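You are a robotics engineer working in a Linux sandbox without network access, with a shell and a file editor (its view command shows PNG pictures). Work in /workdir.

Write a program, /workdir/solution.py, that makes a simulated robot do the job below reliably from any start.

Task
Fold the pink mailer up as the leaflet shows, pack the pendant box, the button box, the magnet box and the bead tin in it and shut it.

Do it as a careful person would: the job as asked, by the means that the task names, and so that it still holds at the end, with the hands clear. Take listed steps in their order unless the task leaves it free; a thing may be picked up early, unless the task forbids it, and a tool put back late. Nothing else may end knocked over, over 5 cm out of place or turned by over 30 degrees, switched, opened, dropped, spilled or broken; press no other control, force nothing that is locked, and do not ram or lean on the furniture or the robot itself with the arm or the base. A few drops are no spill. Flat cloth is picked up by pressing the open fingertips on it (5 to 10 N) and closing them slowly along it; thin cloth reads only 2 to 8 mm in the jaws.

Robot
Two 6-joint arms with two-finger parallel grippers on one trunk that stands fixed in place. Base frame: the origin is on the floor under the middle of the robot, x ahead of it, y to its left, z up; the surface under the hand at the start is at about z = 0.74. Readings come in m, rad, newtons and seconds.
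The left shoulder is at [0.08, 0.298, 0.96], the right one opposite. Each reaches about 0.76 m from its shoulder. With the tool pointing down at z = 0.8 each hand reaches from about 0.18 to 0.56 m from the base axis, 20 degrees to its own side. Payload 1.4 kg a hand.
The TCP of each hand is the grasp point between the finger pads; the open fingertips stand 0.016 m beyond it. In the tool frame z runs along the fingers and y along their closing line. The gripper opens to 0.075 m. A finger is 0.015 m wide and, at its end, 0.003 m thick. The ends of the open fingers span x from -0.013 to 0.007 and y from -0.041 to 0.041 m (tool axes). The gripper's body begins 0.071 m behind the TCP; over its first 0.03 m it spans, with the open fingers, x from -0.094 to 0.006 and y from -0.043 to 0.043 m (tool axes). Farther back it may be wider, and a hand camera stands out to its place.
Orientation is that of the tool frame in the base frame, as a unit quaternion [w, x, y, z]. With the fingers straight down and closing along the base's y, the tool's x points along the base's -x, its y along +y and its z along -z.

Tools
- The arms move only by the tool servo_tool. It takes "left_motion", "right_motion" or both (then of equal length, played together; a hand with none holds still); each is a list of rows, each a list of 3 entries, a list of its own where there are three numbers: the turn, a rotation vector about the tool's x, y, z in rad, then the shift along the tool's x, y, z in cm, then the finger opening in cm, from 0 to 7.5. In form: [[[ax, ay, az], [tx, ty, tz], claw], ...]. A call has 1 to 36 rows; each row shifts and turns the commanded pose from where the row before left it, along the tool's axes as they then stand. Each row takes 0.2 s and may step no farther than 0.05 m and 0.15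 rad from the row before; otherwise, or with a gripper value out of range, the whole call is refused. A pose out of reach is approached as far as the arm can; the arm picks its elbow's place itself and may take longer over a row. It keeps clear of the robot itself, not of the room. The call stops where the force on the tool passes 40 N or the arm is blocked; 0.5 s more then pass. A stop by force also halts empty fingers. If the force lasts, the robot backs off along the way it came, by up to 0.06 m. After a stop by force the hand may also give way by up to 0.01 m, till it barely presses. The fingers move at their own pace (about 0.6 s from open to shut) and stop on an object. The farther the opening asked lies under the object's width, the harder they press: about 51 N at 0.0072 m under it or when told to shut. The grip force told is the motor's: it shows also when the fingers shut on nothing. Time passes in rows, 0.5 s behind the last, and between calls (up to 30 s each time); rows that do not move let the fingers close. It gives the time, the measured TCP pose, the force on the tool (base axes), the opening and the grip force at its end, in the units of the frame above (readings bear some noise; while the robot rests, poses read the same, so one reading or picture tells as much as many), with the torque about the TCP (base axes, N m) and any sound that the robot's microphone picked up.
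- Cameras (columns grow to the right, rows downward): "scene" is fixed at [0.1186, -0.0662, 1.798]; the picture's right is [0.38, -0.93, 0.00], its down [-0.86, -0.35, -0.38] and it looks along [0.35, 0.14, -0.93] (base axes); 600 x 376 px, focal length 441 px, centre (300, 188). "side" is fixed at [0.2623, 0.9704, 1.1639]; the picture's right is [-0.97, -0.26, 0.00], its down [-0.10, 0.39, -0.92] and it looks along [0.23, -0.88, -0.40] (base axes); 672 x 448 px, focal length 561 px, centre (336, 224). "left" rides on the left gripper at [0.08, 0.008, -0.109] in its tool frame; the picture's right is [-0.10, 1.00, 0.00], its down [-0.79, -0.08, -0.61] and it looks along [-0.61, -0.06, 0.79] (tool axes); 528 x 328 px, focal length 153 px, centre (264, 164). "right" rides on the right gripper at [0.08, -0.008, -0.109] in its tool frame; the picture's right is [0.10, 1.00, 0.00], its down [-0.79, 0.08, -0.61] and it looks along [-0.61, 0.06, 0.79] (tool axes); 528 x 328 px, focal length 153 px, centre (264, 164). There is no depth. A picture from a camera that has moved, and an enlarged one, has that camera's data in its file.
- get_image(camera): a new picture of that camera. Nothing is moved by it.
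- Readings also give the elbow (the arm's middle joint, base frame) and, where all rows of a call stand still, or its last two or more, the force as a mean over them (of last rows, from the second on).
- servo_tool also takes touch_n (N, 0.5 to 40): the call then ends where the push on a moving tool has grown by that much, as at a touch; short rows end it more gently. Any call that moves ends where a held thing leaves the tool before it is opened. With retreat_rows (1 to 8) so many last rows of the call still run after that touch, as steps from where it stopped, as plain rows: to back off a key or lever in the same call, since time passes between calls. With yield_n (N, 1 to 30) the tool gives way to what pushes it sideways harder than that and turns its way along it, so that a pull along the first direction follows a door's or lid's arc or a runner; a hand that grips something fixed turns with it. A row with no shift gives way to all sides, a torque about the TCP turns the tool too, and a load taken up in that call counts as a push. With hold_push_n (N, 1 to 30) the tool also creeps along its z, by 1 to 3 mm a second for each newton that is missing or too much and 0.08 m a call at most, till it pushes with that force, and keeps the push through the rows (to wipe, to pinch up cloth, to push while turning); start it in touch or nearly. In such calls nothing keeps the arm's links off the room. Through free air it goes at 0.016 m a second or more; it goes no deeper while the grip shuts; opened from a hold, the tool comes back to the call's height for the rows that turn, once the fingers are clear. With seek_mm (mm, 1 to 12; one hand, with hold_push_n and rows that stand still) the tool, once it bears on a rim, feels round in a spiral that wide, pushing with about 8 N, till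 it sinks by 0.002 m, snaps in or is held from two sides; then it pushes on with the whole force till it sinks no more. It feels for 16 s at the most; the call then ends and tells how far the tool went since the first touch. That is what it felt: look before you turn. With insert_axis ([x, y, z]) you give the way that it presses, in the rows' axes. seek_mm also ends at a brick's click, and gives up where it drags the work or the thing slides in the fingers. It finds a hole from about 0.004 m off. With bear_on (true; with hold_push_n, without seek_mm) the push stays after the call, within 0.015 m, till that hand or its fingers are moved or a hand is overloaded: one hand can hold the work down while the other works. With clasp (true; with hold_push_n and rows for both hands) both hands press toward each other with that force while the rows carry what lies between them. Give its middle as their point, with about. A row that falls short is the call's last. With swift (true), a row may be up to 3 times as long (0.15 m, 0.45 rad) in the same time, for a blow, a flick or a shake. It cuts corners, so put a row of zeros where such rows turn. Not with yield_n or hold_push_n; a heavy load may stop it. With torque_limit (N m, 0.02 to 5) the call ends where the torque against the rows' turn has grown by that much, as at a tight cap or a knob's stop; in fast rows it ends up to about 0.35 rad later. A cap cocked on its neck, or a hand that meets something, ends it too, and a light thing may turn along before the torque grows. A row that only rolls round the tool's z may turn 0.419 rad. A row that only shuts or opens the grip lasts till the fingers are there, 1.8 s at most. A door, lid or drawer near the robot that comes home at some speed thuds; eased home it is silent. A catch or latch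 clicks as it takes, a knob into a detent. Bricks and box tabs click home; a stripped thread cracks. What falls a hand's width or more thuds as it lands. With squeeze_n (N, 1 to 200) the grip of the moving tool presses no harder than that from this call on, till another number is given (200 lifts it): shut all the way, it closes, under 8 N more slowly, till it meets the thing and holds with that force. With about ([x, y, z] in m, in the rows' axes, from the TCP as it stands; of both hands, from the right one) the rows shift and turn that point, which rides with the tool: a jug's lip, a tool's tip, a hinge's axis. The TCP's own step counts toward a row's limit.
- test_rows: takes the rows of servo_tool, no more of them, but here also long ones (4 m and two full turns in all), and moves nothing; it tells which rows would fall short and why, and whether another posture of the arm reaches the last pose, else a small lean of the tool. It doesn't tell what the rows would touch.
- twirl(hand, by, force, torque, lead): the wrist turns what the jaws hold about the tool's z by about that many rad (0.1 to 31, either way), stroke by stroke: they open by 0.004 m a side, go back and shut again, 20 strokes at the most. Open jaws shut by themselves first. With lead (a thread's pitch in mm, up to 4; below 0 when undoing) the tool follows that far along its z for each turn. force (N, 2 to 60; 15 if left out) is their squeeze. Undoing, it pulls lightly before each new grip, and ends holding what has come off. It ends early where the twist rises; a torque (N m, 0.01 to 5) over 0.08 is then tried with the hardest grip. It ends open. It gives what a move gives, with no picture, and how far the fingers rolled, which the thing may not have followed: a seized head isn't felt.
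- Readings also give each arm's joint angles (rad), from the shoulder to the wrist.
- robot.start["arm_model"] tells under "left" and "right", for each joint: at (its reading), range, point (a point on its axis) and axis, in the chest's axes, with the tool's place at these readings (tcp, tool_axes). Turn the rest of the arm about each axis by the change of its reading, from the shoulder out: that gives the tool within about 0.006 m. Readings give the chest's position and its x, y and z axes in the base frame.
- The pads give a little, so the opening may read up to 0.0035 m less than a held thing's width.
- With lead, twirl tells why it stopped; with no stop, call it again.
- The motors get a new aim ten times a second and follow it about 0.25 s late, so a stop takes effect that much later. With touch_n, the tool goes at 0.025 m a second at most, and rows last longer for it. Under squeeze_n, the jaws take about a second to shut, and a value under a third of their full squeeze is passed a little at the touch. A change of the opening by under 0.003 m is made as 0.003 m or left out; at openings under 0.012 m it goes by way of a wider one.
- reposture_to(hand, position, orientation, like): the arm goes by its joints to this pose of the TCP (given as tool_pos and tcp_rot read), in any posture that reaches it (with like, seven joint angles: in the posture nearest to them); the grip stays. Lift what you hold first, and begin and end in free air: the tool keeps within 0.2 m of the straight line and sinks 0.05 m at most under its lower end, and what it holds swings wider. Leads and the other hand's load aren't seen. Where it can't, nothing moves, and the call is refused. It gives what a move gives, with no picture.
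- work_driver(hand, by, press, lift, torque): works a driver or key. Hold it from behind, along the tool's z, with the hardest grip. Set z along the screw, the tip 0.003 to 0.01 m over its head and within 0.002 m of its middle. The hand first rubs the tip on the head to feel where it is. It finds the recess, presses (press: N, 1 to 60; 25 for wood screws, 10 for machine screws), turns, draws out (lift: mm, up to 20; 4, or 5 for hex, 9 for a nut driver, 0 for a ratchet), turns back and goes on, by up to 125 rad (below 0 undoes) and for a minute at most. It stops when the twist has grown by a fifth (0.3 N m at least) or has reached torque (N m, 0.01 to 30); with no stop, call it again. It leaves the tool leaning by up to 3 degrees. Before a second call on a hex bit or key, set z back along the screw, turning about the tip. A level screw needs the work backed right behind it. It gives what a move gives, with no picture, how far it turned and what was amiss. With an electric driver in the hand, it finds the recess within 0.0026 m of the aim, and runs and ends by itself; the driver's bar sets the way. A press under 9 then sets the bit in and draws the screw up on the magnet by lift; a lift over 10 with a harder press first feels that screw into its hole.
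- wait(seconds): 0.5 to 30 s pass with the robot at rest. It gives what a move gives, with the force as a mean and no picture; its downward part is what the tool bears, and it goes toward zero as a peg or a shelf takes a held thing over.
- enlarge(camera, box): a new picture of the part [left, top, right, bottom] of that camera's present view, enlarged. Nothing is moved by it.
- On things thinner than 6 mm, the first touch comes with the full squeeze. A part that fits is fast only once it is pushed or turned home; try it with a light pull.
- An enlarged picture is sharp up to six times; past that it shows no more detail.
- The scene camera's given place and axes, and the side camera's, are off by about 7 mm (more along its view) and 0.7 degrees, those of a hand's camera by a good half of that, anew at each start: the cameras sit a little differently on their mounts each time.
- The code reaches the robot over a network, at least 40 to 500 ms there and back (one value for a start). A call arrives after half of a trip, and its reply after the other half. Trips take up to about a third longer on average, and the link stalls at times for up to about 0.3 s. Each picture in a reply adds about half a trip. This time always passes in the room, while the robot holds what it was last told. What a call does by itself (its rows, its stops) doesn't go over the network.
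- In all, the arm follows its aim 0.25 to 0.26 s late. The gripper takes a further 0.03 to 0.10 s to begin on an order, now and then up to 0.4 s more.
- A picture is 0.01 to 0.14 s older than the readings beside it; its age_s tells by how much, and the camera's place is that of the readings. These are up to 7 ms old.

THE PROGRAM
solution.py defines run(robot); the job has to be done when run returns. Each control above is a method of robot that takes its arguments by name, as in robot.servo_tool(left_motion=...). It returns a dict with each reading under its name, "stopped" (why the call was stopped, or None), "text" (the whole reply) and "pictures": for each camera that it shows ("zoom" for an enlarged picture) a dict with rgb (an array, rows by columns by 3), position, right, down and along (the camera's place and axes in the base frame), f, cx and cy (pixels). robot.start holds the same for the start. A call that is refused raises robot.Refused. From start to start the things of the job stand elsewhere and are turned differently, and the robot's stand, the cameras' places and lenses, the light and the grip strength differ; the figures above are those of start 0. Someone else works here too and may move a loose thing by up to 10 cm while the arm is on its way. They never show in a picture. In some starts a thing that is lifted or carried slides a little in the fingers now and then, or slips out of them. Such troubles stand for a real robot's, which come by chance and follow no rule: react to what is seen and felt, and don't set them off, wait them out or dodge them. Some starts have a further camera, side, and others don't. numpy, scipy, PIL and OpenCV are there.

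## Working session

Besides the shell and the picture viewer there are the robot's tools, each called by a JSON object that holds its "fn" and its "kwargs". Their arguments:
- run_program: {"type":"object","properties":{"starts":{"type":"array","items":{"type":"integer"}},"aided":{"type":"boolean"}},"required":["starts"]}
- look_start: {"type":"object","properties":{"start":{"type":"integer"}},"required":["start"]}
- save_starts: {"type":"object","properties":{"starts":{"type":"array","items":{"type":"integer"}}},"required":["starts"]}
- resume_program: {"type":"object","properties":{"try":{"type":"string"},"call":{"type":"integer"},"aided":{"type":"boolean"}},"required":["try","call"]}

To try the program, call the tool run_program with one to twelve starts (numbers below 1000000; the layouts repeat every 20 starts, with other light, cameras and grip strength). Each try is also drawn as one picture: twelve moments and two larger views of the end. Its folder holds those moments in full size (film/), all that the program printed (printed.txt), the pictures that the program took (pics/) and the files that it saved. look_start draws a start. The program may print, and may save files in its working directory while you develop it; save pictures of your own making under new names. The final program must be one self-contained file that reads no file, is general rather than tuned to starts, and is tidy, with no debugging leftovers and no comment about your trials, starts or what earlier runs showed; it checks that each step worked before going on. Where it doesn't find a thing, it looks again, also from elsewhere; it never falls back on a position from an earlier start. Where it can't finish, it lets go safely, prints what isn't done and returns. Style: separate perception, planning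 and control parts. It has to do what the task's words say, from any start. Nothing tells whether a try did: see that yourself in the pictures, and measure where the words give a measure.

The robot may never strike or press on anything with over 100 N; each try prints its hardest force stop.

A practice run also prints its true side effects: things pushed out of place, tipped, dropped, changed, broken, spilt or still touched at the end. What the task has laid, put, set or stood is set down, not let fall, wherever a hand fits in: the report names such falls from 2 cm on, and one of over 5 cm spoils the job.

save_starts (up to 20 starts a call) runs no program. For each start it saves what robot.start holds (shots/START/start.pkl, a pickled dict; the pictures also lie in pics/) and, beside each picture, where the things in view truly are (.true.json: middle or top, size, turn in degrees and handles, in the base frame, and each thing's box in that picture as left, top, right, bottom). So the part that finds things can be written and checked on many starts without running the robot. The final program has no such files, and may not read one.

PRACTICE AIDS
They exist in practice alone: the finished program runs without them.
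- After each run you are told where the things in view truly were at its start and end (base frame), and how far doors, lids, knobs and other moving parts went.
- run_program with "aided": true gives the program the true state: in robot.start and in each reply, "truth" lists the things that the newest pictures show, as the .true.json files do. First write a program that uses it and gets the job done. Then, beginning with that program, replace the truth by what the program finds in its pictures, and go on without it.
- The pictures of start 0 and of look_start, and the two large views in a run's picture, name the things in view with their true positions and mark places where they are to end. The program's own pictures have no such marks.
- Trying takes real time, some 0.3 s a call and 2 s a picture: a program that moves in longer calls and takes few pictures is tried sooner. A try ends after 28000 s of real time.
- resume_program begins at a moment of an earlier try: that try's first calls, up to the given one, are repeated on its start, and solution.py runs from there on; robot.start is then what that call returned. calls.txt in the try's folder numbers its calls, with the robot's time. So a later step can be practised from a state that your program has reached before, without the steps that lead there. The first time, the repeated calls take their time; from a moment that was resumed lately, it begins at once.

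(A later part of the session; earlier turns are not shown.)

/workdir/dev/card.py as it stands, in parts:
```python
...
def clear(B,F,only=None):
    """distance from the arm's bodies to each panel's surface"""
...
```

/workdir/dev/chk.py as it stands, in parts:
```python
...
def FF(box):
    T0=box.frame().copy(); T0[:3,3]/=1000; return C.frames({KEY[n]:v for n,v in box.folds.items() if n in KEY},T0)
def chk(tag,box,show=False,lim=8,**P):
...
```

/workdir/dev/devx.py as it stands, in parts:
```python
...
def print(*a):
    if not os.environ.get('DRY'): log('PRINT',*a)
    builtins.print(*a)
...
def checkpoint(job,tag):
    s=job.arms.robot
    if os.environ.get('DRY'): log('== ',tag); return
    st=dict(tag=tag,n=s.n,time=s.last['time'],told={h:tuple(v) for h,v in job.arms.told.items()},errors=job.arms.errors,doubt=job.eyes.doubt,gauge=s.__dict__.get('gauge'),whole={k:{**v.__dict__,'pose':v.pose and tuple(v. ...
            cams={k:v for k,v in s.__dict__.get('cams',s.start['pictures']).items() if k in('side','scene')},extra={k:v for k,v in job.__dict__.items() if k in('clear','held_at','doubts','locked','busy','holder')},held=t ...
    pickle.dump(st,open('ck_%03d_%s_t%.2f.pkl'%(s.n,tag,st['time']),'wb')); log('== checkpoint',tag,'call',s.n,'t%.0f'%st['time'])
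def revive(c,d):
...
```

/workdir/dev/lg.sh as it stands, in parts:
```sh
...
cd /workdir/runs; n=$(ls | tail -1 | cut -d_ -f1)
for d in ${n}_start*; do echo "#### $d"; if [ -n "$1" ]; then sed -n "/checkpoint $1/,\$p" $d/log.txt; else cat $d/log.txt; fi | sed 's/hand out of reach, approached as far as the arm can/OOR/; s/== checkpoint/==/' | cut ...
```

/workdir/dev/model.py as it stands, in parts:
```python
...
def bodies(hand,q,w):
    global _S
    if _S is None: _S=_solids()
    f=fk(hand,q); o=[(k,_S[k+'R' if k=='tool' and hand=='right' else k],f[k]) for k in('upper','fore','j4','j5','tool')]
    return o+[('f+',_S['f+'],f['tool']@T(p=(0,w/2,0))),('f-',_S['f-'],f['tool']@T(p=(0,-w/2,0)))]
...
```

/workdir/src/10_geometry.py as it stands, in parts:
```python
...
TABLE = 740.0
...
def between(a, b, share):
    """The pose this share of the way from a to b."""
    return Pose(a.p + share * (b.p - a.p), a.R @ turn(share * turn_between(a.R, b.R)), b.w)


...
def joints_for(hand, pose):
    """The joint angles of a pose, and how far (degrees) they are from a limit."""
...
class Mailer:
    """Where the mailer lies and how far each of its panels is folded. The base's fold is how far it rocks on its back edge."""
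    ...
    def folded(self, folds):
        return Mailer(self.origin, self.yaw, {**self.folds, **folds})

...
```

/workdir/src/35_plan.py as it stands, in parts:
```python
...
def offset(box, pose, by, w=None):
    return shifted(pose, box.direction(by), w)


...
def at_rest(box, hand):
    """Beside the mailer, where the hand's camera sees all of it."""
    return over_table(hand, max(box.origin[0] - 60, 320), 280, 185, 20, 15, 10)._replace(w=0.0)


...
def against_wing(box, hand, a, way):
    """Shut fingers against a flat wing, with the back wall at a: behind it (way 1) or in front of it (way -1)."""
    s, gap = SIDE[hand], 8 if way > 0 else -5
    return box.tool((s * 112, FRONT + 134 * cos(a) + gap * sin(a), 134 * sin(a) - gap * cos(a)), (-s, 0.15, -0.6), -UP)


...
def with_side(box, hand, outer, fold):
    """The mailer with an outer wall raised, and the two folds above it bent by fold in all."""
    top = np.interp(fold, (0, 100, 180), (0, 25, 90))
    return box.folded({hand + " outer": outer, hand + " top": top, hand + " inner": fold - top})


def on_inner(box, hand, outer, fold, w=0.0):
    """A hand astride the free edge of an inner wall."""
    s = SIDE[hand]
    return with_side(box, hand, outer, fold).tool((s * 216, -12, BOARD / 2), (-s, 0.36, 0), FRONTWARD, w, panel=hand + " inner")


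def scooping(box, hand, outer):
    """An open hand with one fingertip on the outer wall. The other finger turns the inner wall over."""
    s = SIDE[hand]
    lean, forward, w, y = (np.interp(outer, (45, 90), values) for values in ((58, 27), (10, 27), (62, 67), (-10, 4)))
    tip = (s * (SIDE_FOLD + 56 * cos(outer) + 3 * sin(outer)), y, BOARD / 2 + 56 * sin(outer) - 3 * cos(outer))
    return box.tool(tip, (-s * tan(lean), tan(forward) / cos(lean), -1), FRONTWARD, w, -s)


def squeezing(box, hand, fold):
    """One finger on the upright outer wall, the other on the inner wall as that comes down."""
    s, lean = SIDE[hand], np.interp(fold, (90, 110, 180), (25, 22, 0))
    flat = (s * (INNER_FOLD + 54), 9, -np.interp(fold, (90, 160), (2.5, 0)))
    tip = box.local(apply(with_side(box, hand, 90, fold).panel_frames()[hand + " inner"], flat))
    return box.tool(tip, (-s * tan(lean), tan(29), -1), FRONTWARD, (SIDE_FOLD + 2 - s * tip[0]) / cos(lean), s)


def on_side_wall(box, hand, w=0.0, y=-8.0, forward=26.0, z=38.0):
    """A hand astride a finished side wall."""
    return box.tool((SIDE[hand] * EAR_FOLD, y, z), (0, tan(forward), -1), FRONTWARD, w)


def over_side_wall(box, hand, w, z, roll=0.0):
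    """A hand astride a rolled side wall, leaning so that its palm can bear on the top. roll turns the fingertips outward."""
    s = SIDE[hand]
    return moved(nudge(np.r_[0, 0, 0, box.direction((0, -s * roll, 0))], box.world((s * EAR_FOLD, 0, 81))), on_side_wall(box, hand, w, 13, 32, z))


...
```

```bash
cd /workdir && sed -n '/checkpoint walls-creasewall96 /,/checkpoint lside-rightbackwall309 /p' runs/060_start3/log.txt | sed 's/== checkpoint/==/; s/hand out of reach, approached as far as the arm can/OOR/' | cut -c1-190
```

```text
== walls-creasewall96 call 96 t102
98 t108 gripped |l -196,24,41 lag -1,0,-1 F 2,0,1 w2 | LI=50 LT=0
100 t109 carried |l -197,25,41 lag -3,-1,-2 F 0,-1,1 w2 | 
102 t114 astride |l -171,23,165 lag 4,1,2 F -2,-1,0 w2 |r 89,88,28 lag -2,0,2 F 2,-4,1 w50 |box 0,-3,59 -0 t18 | LI=48 RO=5 LO=4 RT=2
105 t119 ear held |l -196,25,43 lag -2,-1,-3 F 1,0,1 w2 |r 91,89,20 lag 4,-1,-3 F -2,-1,0 w3 |box 1,1,4 -0 t1 | RBE=42 RO=-1 LO=2 RT=1
107 t126 back creased |l -195,25,43 lag -2,-1,-3 F 0,-2,2 w2 |r 91,53,43 lag 4,0,-3 F 0,2,1 w3 |box 1,-5,3 -1 t1 | LI=50 LO=0 BW=62
112 t131 carried |l -196,24,42 lag -3,2,-3 F 1,-2,2 w2 |box 0,-4,2 -0 t1 | RBE=22
   see 118 (342,0,-90.6) sc 0.76 miss [-0.2 -0.6] 0.6 BW=27/27
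== walls-raiseback118 call 118 t136
120 t144 pin |l -146,0,2 lag -24,3,-20 F -2,0,25 |box 0,-1,1 +1 t0 | BW=27
122 t152 back 132 |r -14,3,60 lag 8,-1,-10 F 1,-1,4 |box 1,-1,2 +1 t1 | LT=2 BW=135 LID=2 RBE=3
124 t156 high 6 |r -14,-3,39 lag 20,4,-30 F 3,1,17 |box 1,-1,1 +1 t0 | BW=148 LBE=-25 RBE=-26
126 t158 high 1 |r -15,-6,35 lag 20,6,-31 F 3,3,16 |box 0,-1,1 +1 t0 | BW=152 LBE=-40 RBE=-40
127 t160 high -1 |r -14,-7,32 lag 20,7,-29 F 0,1,13 |box 1,-1,1 +1 t0 | BW=155 LID=-0 LBE=-52 RBE=-52
128 t161 high -4 |r -14,-7,29 lag 19,8,-26 F -1,0,11 |box 1,-1,1 +1 t0 | BW=158 LID=-3 LBE=-61 RBE=-61
129 t164 dwelt |r -12,-7,27 lag 18,7,-24 F -1,0,10 |l -146,0,2 lag -24,3,-20 F -2,1,24 |box 1,-1,1 +1 t0 | BW=160 LID=-5 LBE=-68 RBE=-68
132 t173 leant |r 111,71,133 lag 1,-1,0 F -1,-2,1 |box 1,-2,1 +1 t0 | LBE=-34 RBE=-34 LID=0
   see 138 (341,-0,-90.8) sc 0.77 miss [ 0.3 -1. ] 0.8 BW=80/96 LBE=-26/-34
== walls-creasewall138 call 138 t178
140 t192 gripped |l -197,26,46 lag 0,-2,-3 F -1,0,2 w2 |box 0,-1,2 +1 t0 | LT=1 BW=81
142 t195 carried |l -195,24,46 lag -3,1,-7 F 0,-2,4 w2 |box 2,-7,2 -0 t0 | LI=52
144 t199 astride |l -171,28,167 lag 5,-4,2 F -2,1,0 w2 |r 90,-97,26 lag -2,-1,4 F 2,-1,-1 w50 |box 0,-4,55 -0 t18 | LI=49 RO=6 LO=3 RT=3 RI=3
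147 t204 ear held |l -199,25,46 lag 2,-1,-4 F -3,0,6 w2 |r 91,-97,20 lag 4,-1,-3 F 1,-1,5 w3 |box -3,-4,2 -0 t0 | RFE=43 LI=53 RO=0 LO=-0 RT=1 RI=1
149 t211 front creased |l -198,26,46 lag 1,-2,-4 F -3,0,5 w2 |r 94,-57,51 lag 1,1,-2 F 1,-3,2 w3 |box -2,-2,2 +1 t0 | FW=61
   see 158 (442,0,-90.3) sc 0.81 miss [-0.2 -0.4] 0.3 FW=33/32
== walls-creaseside158 call 158 t220
160 t231 pin |l -18,-18,-1 lag -23,-31,-23 F -6,0,27 | FW=32 RFE=23
162 t234 table 1.2 |r 249,-23,1 lag 3,-7,-5 F 0,-1,14 w50 | 
163 t235 edge |r 236,-23,2 lag -20,-2,3 F 8,-2,9 w51 | 
164 t237 lift 30 |r 224,-22,40 lag -39,2,5 F 11,3,4 w52 | RI=17 RT=13
165 t238 lift 42 |r 212,-24,52 lag -20,0,3 F 7,1,4 w51 | RI=34
166 t240 lift 52 |r 200,-24,60 lag -5,-1,1 F 2,2,-1 w50 | RI=41 RO=4
167 t241 lift 62 |r 193,-24,64 lag -3,0,2 F 2,0,-1 w50 | RI=39 RO=9
169 t245 creased |r 161,-23,70 lag -5,1,2 F 2,0,0 w50 | RI=67 RO=11
   see 175 (442,-0,-90.2) sc 0.80 miss [-0.4 -0.4] 0.2 RI=34/34
== walls-raisefront175 call 175 t250
177 t256 pin |l -146,1,1 lag -24,1,-25 F -2,1,27 | LI=51 RI=34
179 t263 front 132 |r -46,-14,51 lag 3,7,2 F 0,-4,1 |box 0,1,4 +0 t2 | LT=3 LO=2 FW=129 LFE=-2 RFE=8
181 t266 high -1 |r -45,-5,35 lag 11,-12,-17 F -2,-5,15 | LO=-0 FW=146 LFE=-20 RFE=-20
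182 t268 high -2 |r -45,-4,34 lag 12,-12,-16 F -1,-5,13 | LFE=-25 RFE=-26
183 t269 high -3 |r -45,-4,33 lag 12,-13,-16 F -1,-4,12 | FW=148 LFE=-27 RFE=-28
184 t271 high -3 |r -45,-3,33 lag 12,-13,-16 F -1,-4,12 | 
185 t274 dwelt |r -45,-3,33 lag 12,-13,-16 F -1,-3,14 |l -146,1,2 lag -24,1,-25 F -3,1,25 | 
   see 191 (443,-1,-89.8) sc 0.78 miss [-0.4 -0.5] 0.8 FW=88/88
== lears call 191 t280
== lears-startbackear191 call 191 t280
193 t288 gripped |r 63,-52,45 lag -1,-1,0 F 0,2,1 w2 |box 0,-1,2 +1 t0 | RFE=-5 FW=88 RO=0 RT=1 LFE=-12
   see 197 (434,0,-89.6) sc 0.81 miss [-0.1 -0.7] 0.6 
199 t296 pushed to 105 |l -82,36,23 lag 10,-18,1 F -7,4,1 |box 1,-14,2 +1 t0 | LBE=37 FW=90 LT=1 BW=94
202 t300 dwelt |l -81,39,26 lag 13,-33,-6 F -8,7,2 |r 64,-57,44 lag -4,10,1 F 6,-2,10 w2 |box 2,-8,4 +1 t3 | LBE=41 FW=94
   see 206 (426,2,-89.1) sc 0.77 miss [ 0.3 -0.5] 0.1 LBE=13/10
== lears-startbackear206 call 206 t304
208 t317 pushed to 105 |l -76,18,14 lag 3,-3,2 F -1,0,0 |box 0,-2,2 +0 t0 | LBE=96 FW=88 BW=93 LI=46
210 t320 dwelt |l -76,14,13 lag 2,-2,2 F -1,1,-1 |r 64,-52,45 lag -1,2,0 F 0,1,2 w2 | 
   see 214 (426,2,-89.2) sc 0.71 miss [ 1.6 -0.5] 0.2 LBE=56/53
== lears-foldear214 call 214 t324
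216 t335 pushed to 162 |l -46,44,19 lag 2,0,2 F -1,-2,1 |box 2,3,2 +0 t0 | LBE=156 BW=78 LT=-1
218 t340 dwelt |l -48,36,15 lag 1,-1,1 F -2,-1,0 |r 64,-52,45 lag -1,-1,0 F 1,0,1 w2 |box 2,1,2 +0 t0 | LBE=149
   see 222 (430,-0,-89.6) sc 0.79 miss [-0.8 -0.6] 0.6 LBE=86/85
== lears-foldear222 call 222 t345
224 t358 pushed to 168 |l -45,50,21 lag 0,0,1 F 0,-1,0 | LBE=171
226 t363 dwelt |l -46,42,17 lag -1,0,1 F 0,1,-1 |r 62,-52,45 lag 0,-2,0 F 1,1,0 w2 | LBE=160
   see 230 (431,-0,-89.8) sc 0.77 miss [-0.7 -0.9] 0.8 LBE=93/92
== lears-foldear230 call 230 t368
232 t376 pushed to 148 |l -52,-29,21 lag 2,-7,-1 F -1,3,0 |box 1,2,2 -0 t0 | LFE=154 LBE=92 RBE=-32
233 t381 dwelt |l -53,-31,21 lag 2,-7,0 F -1,1,1 |r 62,-53,45 lag -1,-3,0 F 1,0,1 w2 | 
   see 237 (433,-1,-90.3) sc 0.79 miss [-0.4 -0.3] 0.3 LFE=92/89
== lside call 237 t386
== lside-rightbackwall237 call 237 t386
239 t392 leant |l -111,52,136 lag -1,-2,-2 F 0,3,-1 | LW=4 BW=93
   see 243 (432,-0,-90.0) sc 0.76 miss [-0.4 -0.2] -0.0 BW=93/92
== lside-creaseouter243 call 243 t396
245 t403 gripped |l -203,-9,36 lag -1,-3,0 F 1,0,1 w2 | LI=41
247 t410 outer creased |l -105,-10,136 lag 19,0,-4 F -4,-1,2 w2 |r 67,-53,45 lag -10,-1,1 F 2,0,4 w2 |box 4,1,7 -0 t3 | LT=1 RO=3 LW=12 LO=58 LFE=89
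250 t414 let go |l -176,-21,183 lag 1,-4,2 F 1,0,-1 w36 |box 3,0,5 -0 t2 | RBE=-30 BW=79
   see 253 (432,-4,-89.9) sc 0.59 miss [-1.3 -0.1] -0.1 LO=39/28 LT=7/-0 LI=18/40
== lside-lockside253 call 253 t415
255 t426 scoop |l -120,-8,45 lag -3,-3,-7 F -2,2,2 w62 |r 60,-53,45 lag -7,0,2 F 1,-1,3 w2 |box -5,-1,5 +1 t3 | LT=6 LO=77 LI=72
256 t429 scooped |l -84,7,60 lag 11,-2,5 F -5,-1,0 w66 |r 56,-51,46 lag -12,0,4 F 4,-1,0 w2 |box -6,3,7 -1 t3 | LT=8 LI=90 LO=90 LW=14 BW=83
258 t432 rolled |l -66,30,39 lag -9,-19,-14 F -4,-9,15 w18 |r 63,-52,47 lag -7,-10,-1 F -2,4,2 w2 |box 9,10,3 -7 t2 | LI=124 LT=46 RFE=-0 LBE=90 FW=84 RO=1 BW=78 LW=61
261 t435 closed |l -70,37,36 lag -12,-24,-17 F -2,-7,15 w18 |r 62,-51,48 lag -6,-12,-2 F 0,4,2 w3 |box 9,13,3 -8 t2 | LI=120 LT=58
262 t437 press 2 |l -71,43,30 lag -13,-32,-23 F -3,-9,18 w20 |box 10,15,3 -9 t2 | LW=57
263 t438 press 8 |l -72,42,28 lag -15,-38,-26 F -3,-8,20 w21 |box 10,16,3 -9 t2 | LT=60
264 t439 press 14 |l -73,41,25 lag -19,-44,-29 F -3,-8,23 w21 |box 10,16,3 -9 t2 | 
265 t440 press 19 |l -74,39,23 lag -21,-47,-30 F -2,-6,24 w21 |box 10,16,3 -8 t2 | 
266 t441 press 23 |l -75,38,21 lag -23,-51,-32 F -1,-5,24 w21 |box 10,16,3 -8 t2 | 
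268 t443 eased |l -75,19,23 lag -5,-6,-1 F 0,-1,2 w17 |box 2,6,3 -2 t1 | LI=117 LT=56 LW=31
271 t446 closed |l -79,18,22 lag -4,-5,-4 F 0,-3,6 w9 |r 60,-52,47 lag -4,-11,-1 F 0,2,-1 w2 |box 2,6,3 -2 t1 | LI=121 LT=59
272 t447 press 2 |l -79,18,19 lag -6,-7,-12 F -3,-10,25 w9 |box 2,6,3 -2 t1 | 
273 t448 press 8 |l -80,17,17 lag -9,-13,-15 F -3,-9,27 w9 |box 2,7,3 -2 t1 | 
274 t449 press 14 |l -81,16,14 lag -12,-18,-18 F -2,-4,29 w9 |box 2,7,3 -2 t1 | 
275 t450 press 19 |l -82,14,13 lag -13,-22,-20 F -1,-5,29 w9 |box 2,7,3 -2 t1 | 
276 t451 press 23 |l -83,13,11 lag -15,-25,-22 F -4,-6,34 w9 |box 2,7,3 -2 t1 | LT=60
278 t454 eased |l -77,17,22 lag -3,-4,0 F 0,-2,2 w16 |box 0,4,3 -1 t1 | LI=114
281 t457 closed |l -81,16,21 lag -4,-3,-3 F 0,-1,7 w11 |r 60,-53,47 lag -3,-10,-1 F -1,3,-3 w2 |box 0,4,3 -1 t1 | LI=119
282 t458 press 2 |l -81,16,18 lag -6,-5,-11 F -1,-7,24 w11 |box 1,4,3 -1 t1 | 
283 t459 press 8 |l -82,16,17 lag -8,-11,-15 F -2,-8,28 w11 |box 1,4,3 -1 t1 | LI=117 LT=63
284 t460 press 14 |l -83,14,14 lag -11,-16,-17 F -1,-8,27 w11 |box 1,4,3 -1 t1 | 
285 t461 press 19 |l -84,13,12 lag -12,-20,-19 F -2,-7,33 w11 |box 1,5,3 -1 t1 | 
286 t461 press 23 |l -85,11,11 lag -14,-23,-21 F -3,-6,34 w11 |box 1,5,3 -1 t1 | 
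288 t464 eased |l -77,17,22 lag -3,-4,0 F 0,-1,1 w16 |box 0,3,2 -1 t1 | LI=113
PRINT Drawing back: the tab of the left wall did not click home
   see 298 (431,6,-90.0) sc 0.73 miss [-0.6 -1.1] 0.0 LBE=94/89 LO=53/51 LT=25/36 LI=81/71
== lside-rightbackwall298 call 298 t474
300 t492 gripped |r 60,-52,47 lag 2,-1,-2 F 0,1,0 w2 |box -1,-1,2 +1 t0 | FW=88 RBE=-26
   see 303 (431,6,-89.8) sc 0.77 miss [-0.2 -0.3] 0.8 LBE=94/89 LT=25/36 LI=80/71
305 t499 leant |l -111,54,135 lag -1,-4,-1 F 0,0,-1 |box 0,-1,1 +1 t0 | LW=28 LI=71 LT=36 LO=51
   see 309 (431,6,-89.8) sc 0.77 miss [-0.5 -1.1] 0.8 BW=83/83 LBE=94/89 LT=25/36 LI=81/71
== lside-rightbackwall309 call 309 t503
```

```bash
cd /workdir && for s in 6 10 11 16; do echo "## $s"; sed -n '/checkpoint walls-raiseback/,/checkpoint rears /p' runs/060_start$s/log.txt | grep -v "checkpoint\| lift \| edge \|table\|press [0-9]\| high \|gripped\|carried\|astride\|ear held\| pin \| eased\|front creased\| closed\|dwelt .r -4\|132" | sed 's/hand out of reach, approached as far as the arm can/OOR/; s/|[lr] [^|]*//g; s/ t[0-9][0-9][0-9] / /; s/ sc .*miss \[[^]]*\] [-0-9.]*//' | cut -c1-120; done
```

```text
## 6
151 dwelt |box 1,0,1 +1 t0 | BW=142 LBE=-12
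154 leant |box 1,0,1 +1 t0 | LBE=-1 RBE=-2
   see 160 (342,2,-90.4) FW=5/1 BW=77/82
   see 179 (441,2,-89.9) FW=35/32
190 creased |box 0,2,1 +0 t0 | RI=77 RT=13
   see 196 (441,1,-89.9) RI=41/41
   see 212 (444,1,-89.5) FW=90/92
   see 218 (438,-1,-89.3) 
220 pushed to 105 |box -1,-3,2 +1 t0 | LBE=97 BW=74
222 dwelt |box -1,-1,2 +1 t0 | 
   see 226 (436,-1,-89.2) LBE=56/55
228 pushed to 162 |box 1,3,2 -0 t0 | LBE=154 BW=67
231 dwelt | LBE=152
   see 235 (439,-1,-89.5) TK=-8/1 LBE=90/89
237 pushed to 148 |box 2,3,2 -1 t0 | LFE=156 RFE=-8 LBE=89
239 dwelt |box 1,0,2 -1 t0 | LFE=152
   see 243 (440,-3,-90.4) TK=-8/1 LFE=90/89
245 leant |box 0,-1,2 +1 t0 | LW=3 BW=93
   see 249 (440,-2,-90.1) BW=84/82 TK=-10/1
251 leant |box -1,-2,2 +0 t0 | 
   see 255 (439,-2,-90.0) BW=84/82 TK=-12/1
   see 261 (438,-2,-89.9) BW=84/82 TK=-13/1
265 outer creased | LI=31 LFE=88 LO=69
268 let go | LI=33
   see 271 (439,-1,-89.8) TK=-14/1 LO=36/35 LT=7/0 LI=25/33
273 scoop | LT=3 LO=80 LI=40
274 scooped |box -2,3,2 -1 t0 | LI=79 LT=12 LO=90 LFE=90 BW=80
   [275] stopped in row 6 (left hand): the held thing left the tool; the commanded pose is now the measured one
277 rolled |box 2,2,2 -1 t0 | LI=124 LT=49 FW=87
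   [278] stopped in row 1 (left hand): the held thing left the tool; the commanded pose is now the measured one
   [294] heard: click
296 pressed home |box 1,2,2 -1 t0 | LI=91 LT=89 BW=83
   see 303 (441,-1,-90.9) 
## 10
153 dwelt | LBE=-69 RBE=-69
156 leant |box 2,-1,2 +0 t0 | LBE=-36 RBE=-36 LID=1
   see 162 (343,-1,-90.8) BW=79/97 LFE=6/0
   see 182 (441,2,-90.4) FW=35/33 TK=6/1
193 creased | RI=62 RO=13
   see 199 (441,1,-90.4) TK=6/1 RI=30/31
   see 215 (442,1,-90.2) FW=88/87 TK=6/1
   see 220 (443,1,-90.2) TK=6/1
222 pushed to 105 |box -1,-5,2 +0 t0 | LBE=102 LT=1 BW=87
224 dwelt |box 0,-2,2 +0 t0 | LBE=99
   see 228 (441,2,-90.2) TK=6/1 LBE=56/55
230 pushed to 162 | LBE=157 BW=79
232 dwelt | LBE=152
   see 236 (442,1,-90.4) TK=6/1 LBE=89/87
   see 240 (441,1,-90.3) TK=7/1
242 pushed to 148 |box 2,0,2 -1 t0 | LFE=157 FW=86 LBE=87
245 dwelt |box 1,0,1 -1 t0 | LFE=150
   see 249 (441,-1,-90.8) TK=5/1 LFE=88/86
251 leant |box 0,-2,3 -0 t2 | LW=4 FW=88 BW=93
   see 255 (440,-1,-90.7) BW=92/92 TK=5/1
259 outer creased |box 0,-1,4 -1 t2 | RO=2 LW=12 LFE=86 LO=64
262 let go |box -1,-2,2 +0 t0 | FW=86 BW=78
   see 265 (441,-1,-90.6) TK=5/1 LO=33/32 LT=7/1 LI=28/35
267 scoop | LT=4 LO=82 LFE=88 LI=40
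268 scooped |box 1,1,2 -2 t0 | LI=78 LT=12 LO=90 LFE=92 LBE=91
270 rolled |box 3,0,1 -2 t0 | LI=123 LFE=90 LT=50
   [294] heard: click
296 pressed home |box 0,0,1 -2 t0 | LI=89 LT=91 BW=87 RO=0 LW=7
   see 303 (442,3,-91.1) 
## 11
153 dwelt | 
156 leant | LBE=-37 RBE=-37 LID=1
   see 162 (344,-0,-90.1) BW=80/97
   see 182 (445,1,-90.5) FW=33/32
193 creased | RI=70 RO=8
   see 199 (445,1,-90.5) RI=35/36
   see 215 (447,1,-90.2) FW=86/87
   see 221 (437,-0,-90.2) 
223 pushed to 105 |box -1,-5,2 +0 t0 | LBE=106 BW=89
225 dwelt | LBE=101
   see 229 (432,1,-89.9) LBE=57/56
231 pushed to 162 |box 4,2,2 -1 t0 | LBE=152 BW=79
234 dwelt |box 3,2,1 -1 t0 | LBE=144
   see 238 (434,-2,-90.7) LBE=84/83
240 pushed to 168 | LBE=168
243 dwelt | LBE=159
   see 247 (434,-2,-90.7) LBE=93/92
249 pushed to 148 |box 2,2,1 -0 t0 | LFE=160 LBE=92
252 dwelt | LFE=152
   see 256 (436,-2,-90.5) LFE=89/87
258 leant |box 0,0,3 +0 t2 | LW=4 BW=93
   see 262 (436,-2,-90.3) BW=92/92
266 outer creased |box 2,0,6 -1 t3 | LI=37 RO=3 LW=8 LFE=87 LO=62
269 let go |box 1,-1,4 +0 t2 | LI=40 RBE=-35 BW=81
   see 272 (434,-7,-90.0) FW=82/88 BW=86/81 LW=2/8 LO=35/31 LT=7/-1 LI=26/40 RFE=-10/-3 RO=-3/2
274 scoop |box -3,0,4 -1 t2 | LT=5 LO=78 LI=69
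275 scooped |box -4,4,5 -2 t2 | LI=86 LT=8 LO=90 LFE=92
   [277] stopped in row 3 (left hand): the held thing left the tool; the commanded pose is now the measured one
278 rolled |box 1,3,1 -2 t0 | LI=123 LFE=90 LBE=90 LT=51 FW=86 RO=0 BW=83
   [302] heard: click
304 pressed home |box -3,0,2 -1 t0 | LI=88 LT=92 BW=86
   see 311 (433,0,-90.4) RFE=-7/-3
## 16
144 dwelt | LBE=-71 RBE=-71
147 leant | LBE=-39 RBE=-39 LID=1
   see 153 (343,1,-90.7) BW=81/98 TK=5/-0
   see 173 (441,1,-90.4) FW=36/34
184 creased | RI=64 RT=16 RO=12
   see 190 (441,1,-90.4) RI=35/33
   see 206 (443,1,-90.1) FW=87/87 RT=0/4
   see 212 (432,-2,-90.5) RT=0/4 RI=38/33
214 pushed to 105 |box 0,-4,2 -1 t0 | LBE=101 BW=89
216 dwelt |box 0,-2,2 -1 t0 | LBE=98
   see 220 (430,-2,-90.5) LBE=56/55 RT=0/4 RI=39/33
222 pushed to 162 |box 2,1,2 -1 t0 | LBE=158 BW=80
225 dwelt |box 2,1,2 -1 t0 | LBE=150
   see 229 (432,-2,-90.7) LBE=88/87 RT=0/4 RI=38/33
231 pushed to 148 |box 4,3,2 -1 t0 | LFE=158 LBE=87
234 dwelt |box 2,1,2 -1 t0 | LFE=154
   see 238 (434,-3,-91.1) LFE=91/90 RT=0/4 RI=38/33
240 leant | LW=3 BW=93
   see 244 (433,-3,-91.0) BW=93/93 RT=0/4 RI=39/33
248 outer creased |box 4,-3,6 -1 t3 | LW=8 RO=3 LO=60 LFE=90
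251 let go |box 3,-3,6 -0 t3 | RBE=-36 BW=82
   see 254 (430,-8,-90.4) BASE=5/0 BW=89/82 LW=1/8 LO=36/30 LT=7/1 LI=20/34 RO=-4/3 RT=0/4
   see 257 (430,-8,-90.6) BASE=5/0 BW=89/82 LW=2/8 LO=36/30 LT=7/1 LI=20/34 RO=-2/3 RT=0/4 RI=37/33
   see 264 (431,-4,-91.2) LO=29/28 LT=7/1 LI=28/34 RT=0/4
   see 269 (432,-4,-91.5) LT=7/1 LI=28/34 RT=0/4 RI=37/32
273 outer creased |box 2,0,2 -1 t0 | LI=26 LT=-0 LO=74
276 let go |box 2,0,2 -1 t0 | LI=30
   see 279 (432,-5,-91.8) LO=39/38 LT=7/0 LI=22/30 RT=0/4 RI=38/32
281 scoop | LT=2 LO=81 LI=35
282 scooped |box 0,3,2 -2 t0 | LI=75 LT=12 LO=90 LBE=90
   [284] stopped in row 3 (left hand): the held thing left the tool; the commanded pose is now the measured one
285 rolled |box 3,0,2 -0 t0 | LI=122 LT=50
   [290] heard: click
292 pressed home |box 3,-1,2 -1 t0 | LI=89 LT=91 BW=86 LW=6
   see 299 (432,-4,-92.0) RI=37/32
```

```bash
cd /workdir && cat > dev/c1.py <<'EOF'
import sys; sys.path.insert(0,'/workdir/dev')
from chk import *
def wing(box,hand,p):
    F=FF(box); q,m=S.joints_for(hand,p); B=M.bodies(hand,np.radians(q),p.w/1000); c=C.clear(B,F)
    k=min([n for n in c if n in('LLW','RLW','L','TF','BW')],key=lambda n:c[n][0]); return '%s:%s=%.0f'%(k,c[k][1],c[k][0]*1000)
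base={'front':88,'left back ear':92,'left front ear':92,'left inner':35,'right inner':35}
h='left'
for bw in (93,88,83,78):
    box=Mailer((435,0,TABLE),-90,{'back':bw,**base})
    print(bw,'inner',[wing(box,h,on_inner(box,h,a,34-a/6)) for a in (44,55,66,78)])
    print(bw,'scoop',[wing(box,h,scooping(box,h,a)) for a in (42,62,81,90)])
    print(bw,'squeeze',[wing(box,h,squeezing(box,h,a)) for a in (95,120,150,160)])
    print(bw,'over',[wing(box,h,over_side_wall(box,h,w,z,r)) for w,z,r in ((26,27,0),(16,18,2),(9,9,2))], wing(box,h,on_side_wall(box,h,9,12,46)))
box=with_side(Mailer((435,0,TABLE),-90,{'back':78,**base}),h,38,33)
for a in (60,78,94):
    b=box.folded({'back':a}); P=against_wing(b,h,a,1); chk(a,b,left=P); P=offset(box,P,(-60,0,10))
    for sh in (.25,.5,.75,1): chk('     way',b,left=between(at_rest(box,h),P,sh))
EOF
python3 dev/c1.py | grep -v "way |.$"; for s in 6 10; do sed -n '/checkpoint walls-raiseback/,/leant/p' runs/060_start$s/log.txt | cut -c1-150; done;  sed -n '/checkpoint lside-lockside/,/pressed home/p' runs/060_start10/log.txt | cut -c1-150
```

```text
93 inner ['LLW:f-=41', 'LLW:f-=35', 'TF:tool=7', 'TF:f-=-9']
93 scoop ['LLW:f-=5', 'LLW:f-=-2', 'LLW:f-=-1', 'TF:f-=-10']
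93 squeeze ['TF:f-=-11', 'L:f-=-10', 'L:f-=-9', 'L:f-=-9']
93 over ['L:f-=-8', 'L:f-=-8', 'LLW:f+=-8'] L:f-=17
88 inner ['L:f-=49', 'LLW:f-=47', 'TF:tool=15', 'TF:f-=6']
88 scoop ['LLW:f-=11', 'LLW:f-=4', 'LLW:f+=8', 'TF:f-=2']
88 squeeze ['TF:f-=-2', 'LLW:f+=-2', 'LLW:f+=-1', 'LLW:f+=-0']
88 over ['L:f-=1', 'L:f-=1', 'LLW:f+=1'] L:f-=31
83 inner ['L:f-=49', 'L:f+=49', 'TF:tool=35', 'TF:f-=26']
83 scoop ['LLW:f-=16', 'LLW:f-=13', 'LLW:f+=15', 'LLW:f+=14']
83 squeeze ['LLW:f+=9', 'LLW:f+=9', 'LLW:f+=10', 'LLW:f+=10']
83 over ['L:f-=13', 'L:f-=12', 'LLW:f-=11'] BW:f-=39
78 inner ['L:f-=49', 'L:f+=49', 'L:f+=49', 'TF:f-=46']
78 scoop ['LLW:f-=23', 'LLW:f-=23', 'LLW:f+=25', 'LLW:f+=27']
78 squeeze ['LLW:f+=21', 'LLW:f+=20', 'LLW:f+=22', 'LLW:f+=22']
78 over ['LLW:f+=25', 'L:f-=23', 'L:f-=21'] BW:f-=42
60 |l LLW:f+=-5
78 |l LLW:f-=-4
94 |l LLW:f-=-5
== checkpoint walls-raiseback141 call 141 t227
143 t238 pin |l -148,-1,2 lag -21,5,-19 F -4,0,29 |box 0,1,1 +1 t0 | BW=26
145 t248 back 132 |r -10,12,54 lag 4,-9,-4 F -1,2,2 |box 1,1,4 +1 t1 | LT=2 BW=131 LID=2 RBE=7
147 t253 high -10 |r -13,26,24 lag 19,-25,-15 F 0,6,10 |box 1,0,1 +1 t0 | BW=140 LBE=-8 RBE=-8
148 t255 high -10 |r -13,26,24 lag 19,-25,-15 F 0,7,10 |box 1,0,1 +1 t0 | RBE=-10
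149 t257 high -10 |r -13,25,23 lag 18,-25,-14 F 1,7,9 |box 1,0,1 +1 t0 | LBE=-10
150 t259 high -10 |r -13,25,23 lag 18,-25,-14 F 1,6,10 |box 1,0,1 +1 t0 | RBE=-12
151 t262 dwelt |r -13,25,23 lag 18,-25,-14 F 0,6,9 |l -148,-2,2 lag -22,6,-19 F -5,1,28 |box 1,0,1 +1 t0 | BW=142 LBE=-12
154 t272 leant |r 112,74,133 lag 0,-4,0 F 0,-2,0 |box 1,0,1 +1 t0 | LBE=-1 RBE=-2
== checkpoint walls-raiseback142 call 142 t174
144 t184 pin |l -148,-4,1 lag -22,8,-18 F -5,1,30 | BW=27
146 t193 back 132 |r -12,0,61 lag 5,3,-10 F 2,1,6 |box 1,1,3 +0 t1 | LT=3 BW=135 LID=4 LBE=-2 RBE=4
148 t196 high 5 |r -11,-7,39 lag 16,8,-30 F 4,4,17 | BW=149 LID=2 LBE=-27 RBE=-28
150 t199 high -1 |r -11,-11,33 lag 16,11,-29 F 3,2,15 | BW=154 LBE=-46 RBE=-47
151 t200 high -4 |r -10,-11,29 lag 16,12,-26 F 0,-1,11 | BW=158 LID=-3 LBE=-60 RBE=-60
152 t202 high -6 |r -9,-11,27 lag 15,12,-23 F -2,-1,11 | BW=160 LID=-5 LBE=-67 RBE=-67
153 t204 dwelt |r -9,-11,27 lag 15,12,-23 F -1,-1,9 |l -147,-4,1 lag -23,8,-19 F -5,1,30 | LBE=-69 RBE=-69
156 t214 leant |r 112,70,131 lag 0,0,2 F -1,-2,1 |box 2,-1,2 +0 t0 | LBE=-36 RBE=-36 LID=1
== checkpoint lside-lockside265 call 265 t428
267 t440 scoop |l -122,-12,39 lag -2,1,-1 F 1,-1,2 w62 |r 62,-56,48 lag -5,-6,-1 F 2,-1,7 w2 | LT=4 LO=82 LFE=88 LI=40
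268 t443 scooped |l -80,5,59 lag 6,0,4 F -4,-2,1 w68 |r 60,-56,48 lag -12,-4,2 F 3,0,6 w2 |box 1,1,2 -2 t0 | LI=78 LT=12 LO=90 LFE=92 LBE=91
270 t446 rolled |l -73,14,27 lag -3,-1,-2 F -2,-2,4 w16 |r 63,-56,48 lag -2,-7,-2 F 0,-1,7 w2 |box 3,0,1 -2 t0 | LI=123 LFE=90 LT=50
273 t449 closed |l -77,15,20 lag -5,-2,-2 F -1,-3,4 w9 |r 61,-55,48 lag -1,-8,-2 F 4,-1,7 w2 |box 2,0,1 -2 t0 | LI=120 LT=60
274 t450 press 2 |l -78,15,18 lag -6,-4,-11 F -1,-5,25 w9 |box 2,0,1 -2 t0 | LI=113 LT=67
275 t451 press 8 |l -79,14,16 lag -8,-10,-15 F -1,-4,27 w9 |box 2,0,2 -2 t0 | LT=68
276 t452 press 14 |l -82,11,12 lag -10,-14,-16 F 2,-5,29 w9 |box 2,0,2 -2 t0 | LI=111
277 t453 press 19 |l -82,11,10 lag -12,-19,-18 F 0,-9,34 w9 |box 2,0,1 -2 t0 | LT=70 BW=80
278 t454 press 23 |l -82,10,10 lag -15,-23,-21 F -2,-7,38 w9 |box 2,0,1 -2 t0 | LI=108 LT=72
280 t457 eased |l -76,15,21 lag -4,-2,1 F 2,3,-1 w15 |box 1,0,2 -1 t0 | LT=66
283 t460 closed |l -79,14,20 lag -4,-1,-1 F -1,-1,5 w10 |r 60,-56,48 lag 0,-7,-2 F 2,0,5 w2 |box 0,-1,1 -1 t0 | LI=111 LT=69
284 t461 press 2 |l -80,14,17 lag -5,-3,-10 F -1,-4,24 w10 |box 0,-1,1 -1 t0 | LI=109 LT=71
285 t462 press 8 |l -80,13,16 lag -8,-9,-14 F -1,-3,28 w10 |box 0,0,2 -1 t0 | LI=107 LT=74
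286 t463 press 14 |l -82,12,12 lag -10,-14,-15 F -1,-3,30 w10 |box 0,0,1 -1 t0 | LI=105 LT=76
287 t464 press 19 |l -83,10,10 lag -12,-18,-18 F 0,-3,30 w10 |box 0,0,1 -1 t0 | 
288 t465 press 23 |l -84,9,9 lag -14,-22,-20 F 0,-5,35 w10 |box 0,0,1 -1 t0 | LI=103 LT=78
290 t468 eased |l -78,14,20 lag -1,-1,2 F 0,-1,0 w16 |box 0,0,1 -1 t0 | LI=105 LT=74
293 t471 closed |l -79,15,19 lag -6,-2,-1 F -1,-1,3 w10 |r 60,-56,48 lag 0,-7,-2 F 2,0,6 w2 |box 0,0,1 -1 t0 | 
   [294] heard: click
294 t472 press 2 |l -81,15,17 lag -6,-4,-9 F -1,-5,25 w11 |box 0,0,1 -1 t0 | LI=101 LT=80
296 t478 pressed home |l -83,11,8 lag -13,-24,-19 F -1,-4,30 w11 |box 0,0,1 -2 t0 | LI=89 LT=91 BW=87 RO=0 LW=7
```

```bash
cd /workdir && ls runs/060_start2/film/ | tail -4; ls runs/060_start2/pics | tail -6; tail -3 runs/060_start2/printed.txt; python3 - <<'EOF'
import cv2,glob,numpy as np
fs=sorted(glob.glob('/workdir/runs/060_start2/pics/*.png'))[-4:]
ims=[cv2.imread(f) for f in fs]+[cv2.imread(sorted(glob.glob('/workdir/runs/060_start2/film/*.png'))[-1])]
ims=[cv2.resize(i,(int(i.shape[1]*300/i.shape[0]),300)) for i in ims]
W=max(i.shape[1] for i in ims); ims=[np.pad(i,((0,0),(0,W-i.shape[1]),(0,0))) for i in ims]+[np.zeros((300,W,3),np.uint8)]
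cv2.imwrite('/workdir/pics/m.png',np.vstack([np.hstack(ims[:3]),np.hstack(ims[3:6])]))
EOF
```

```text
08_595s.png
09_684s.png
10_756s.png
11_846s.png
566_zoom.json
566_zoom.png
567_zoom.json
567_zoom.png
578_zoom.json
578_zoom.png
Drawing back: a move was stopped: hand out of reach, approached as far as the arm can: row 7 (row 7: the arm would meet the other arm; short by 0.012 m and 0.052 rad)
Drawing back: the right hand has no hold of the card
Drawing back: the right hand has no hold of the card
```

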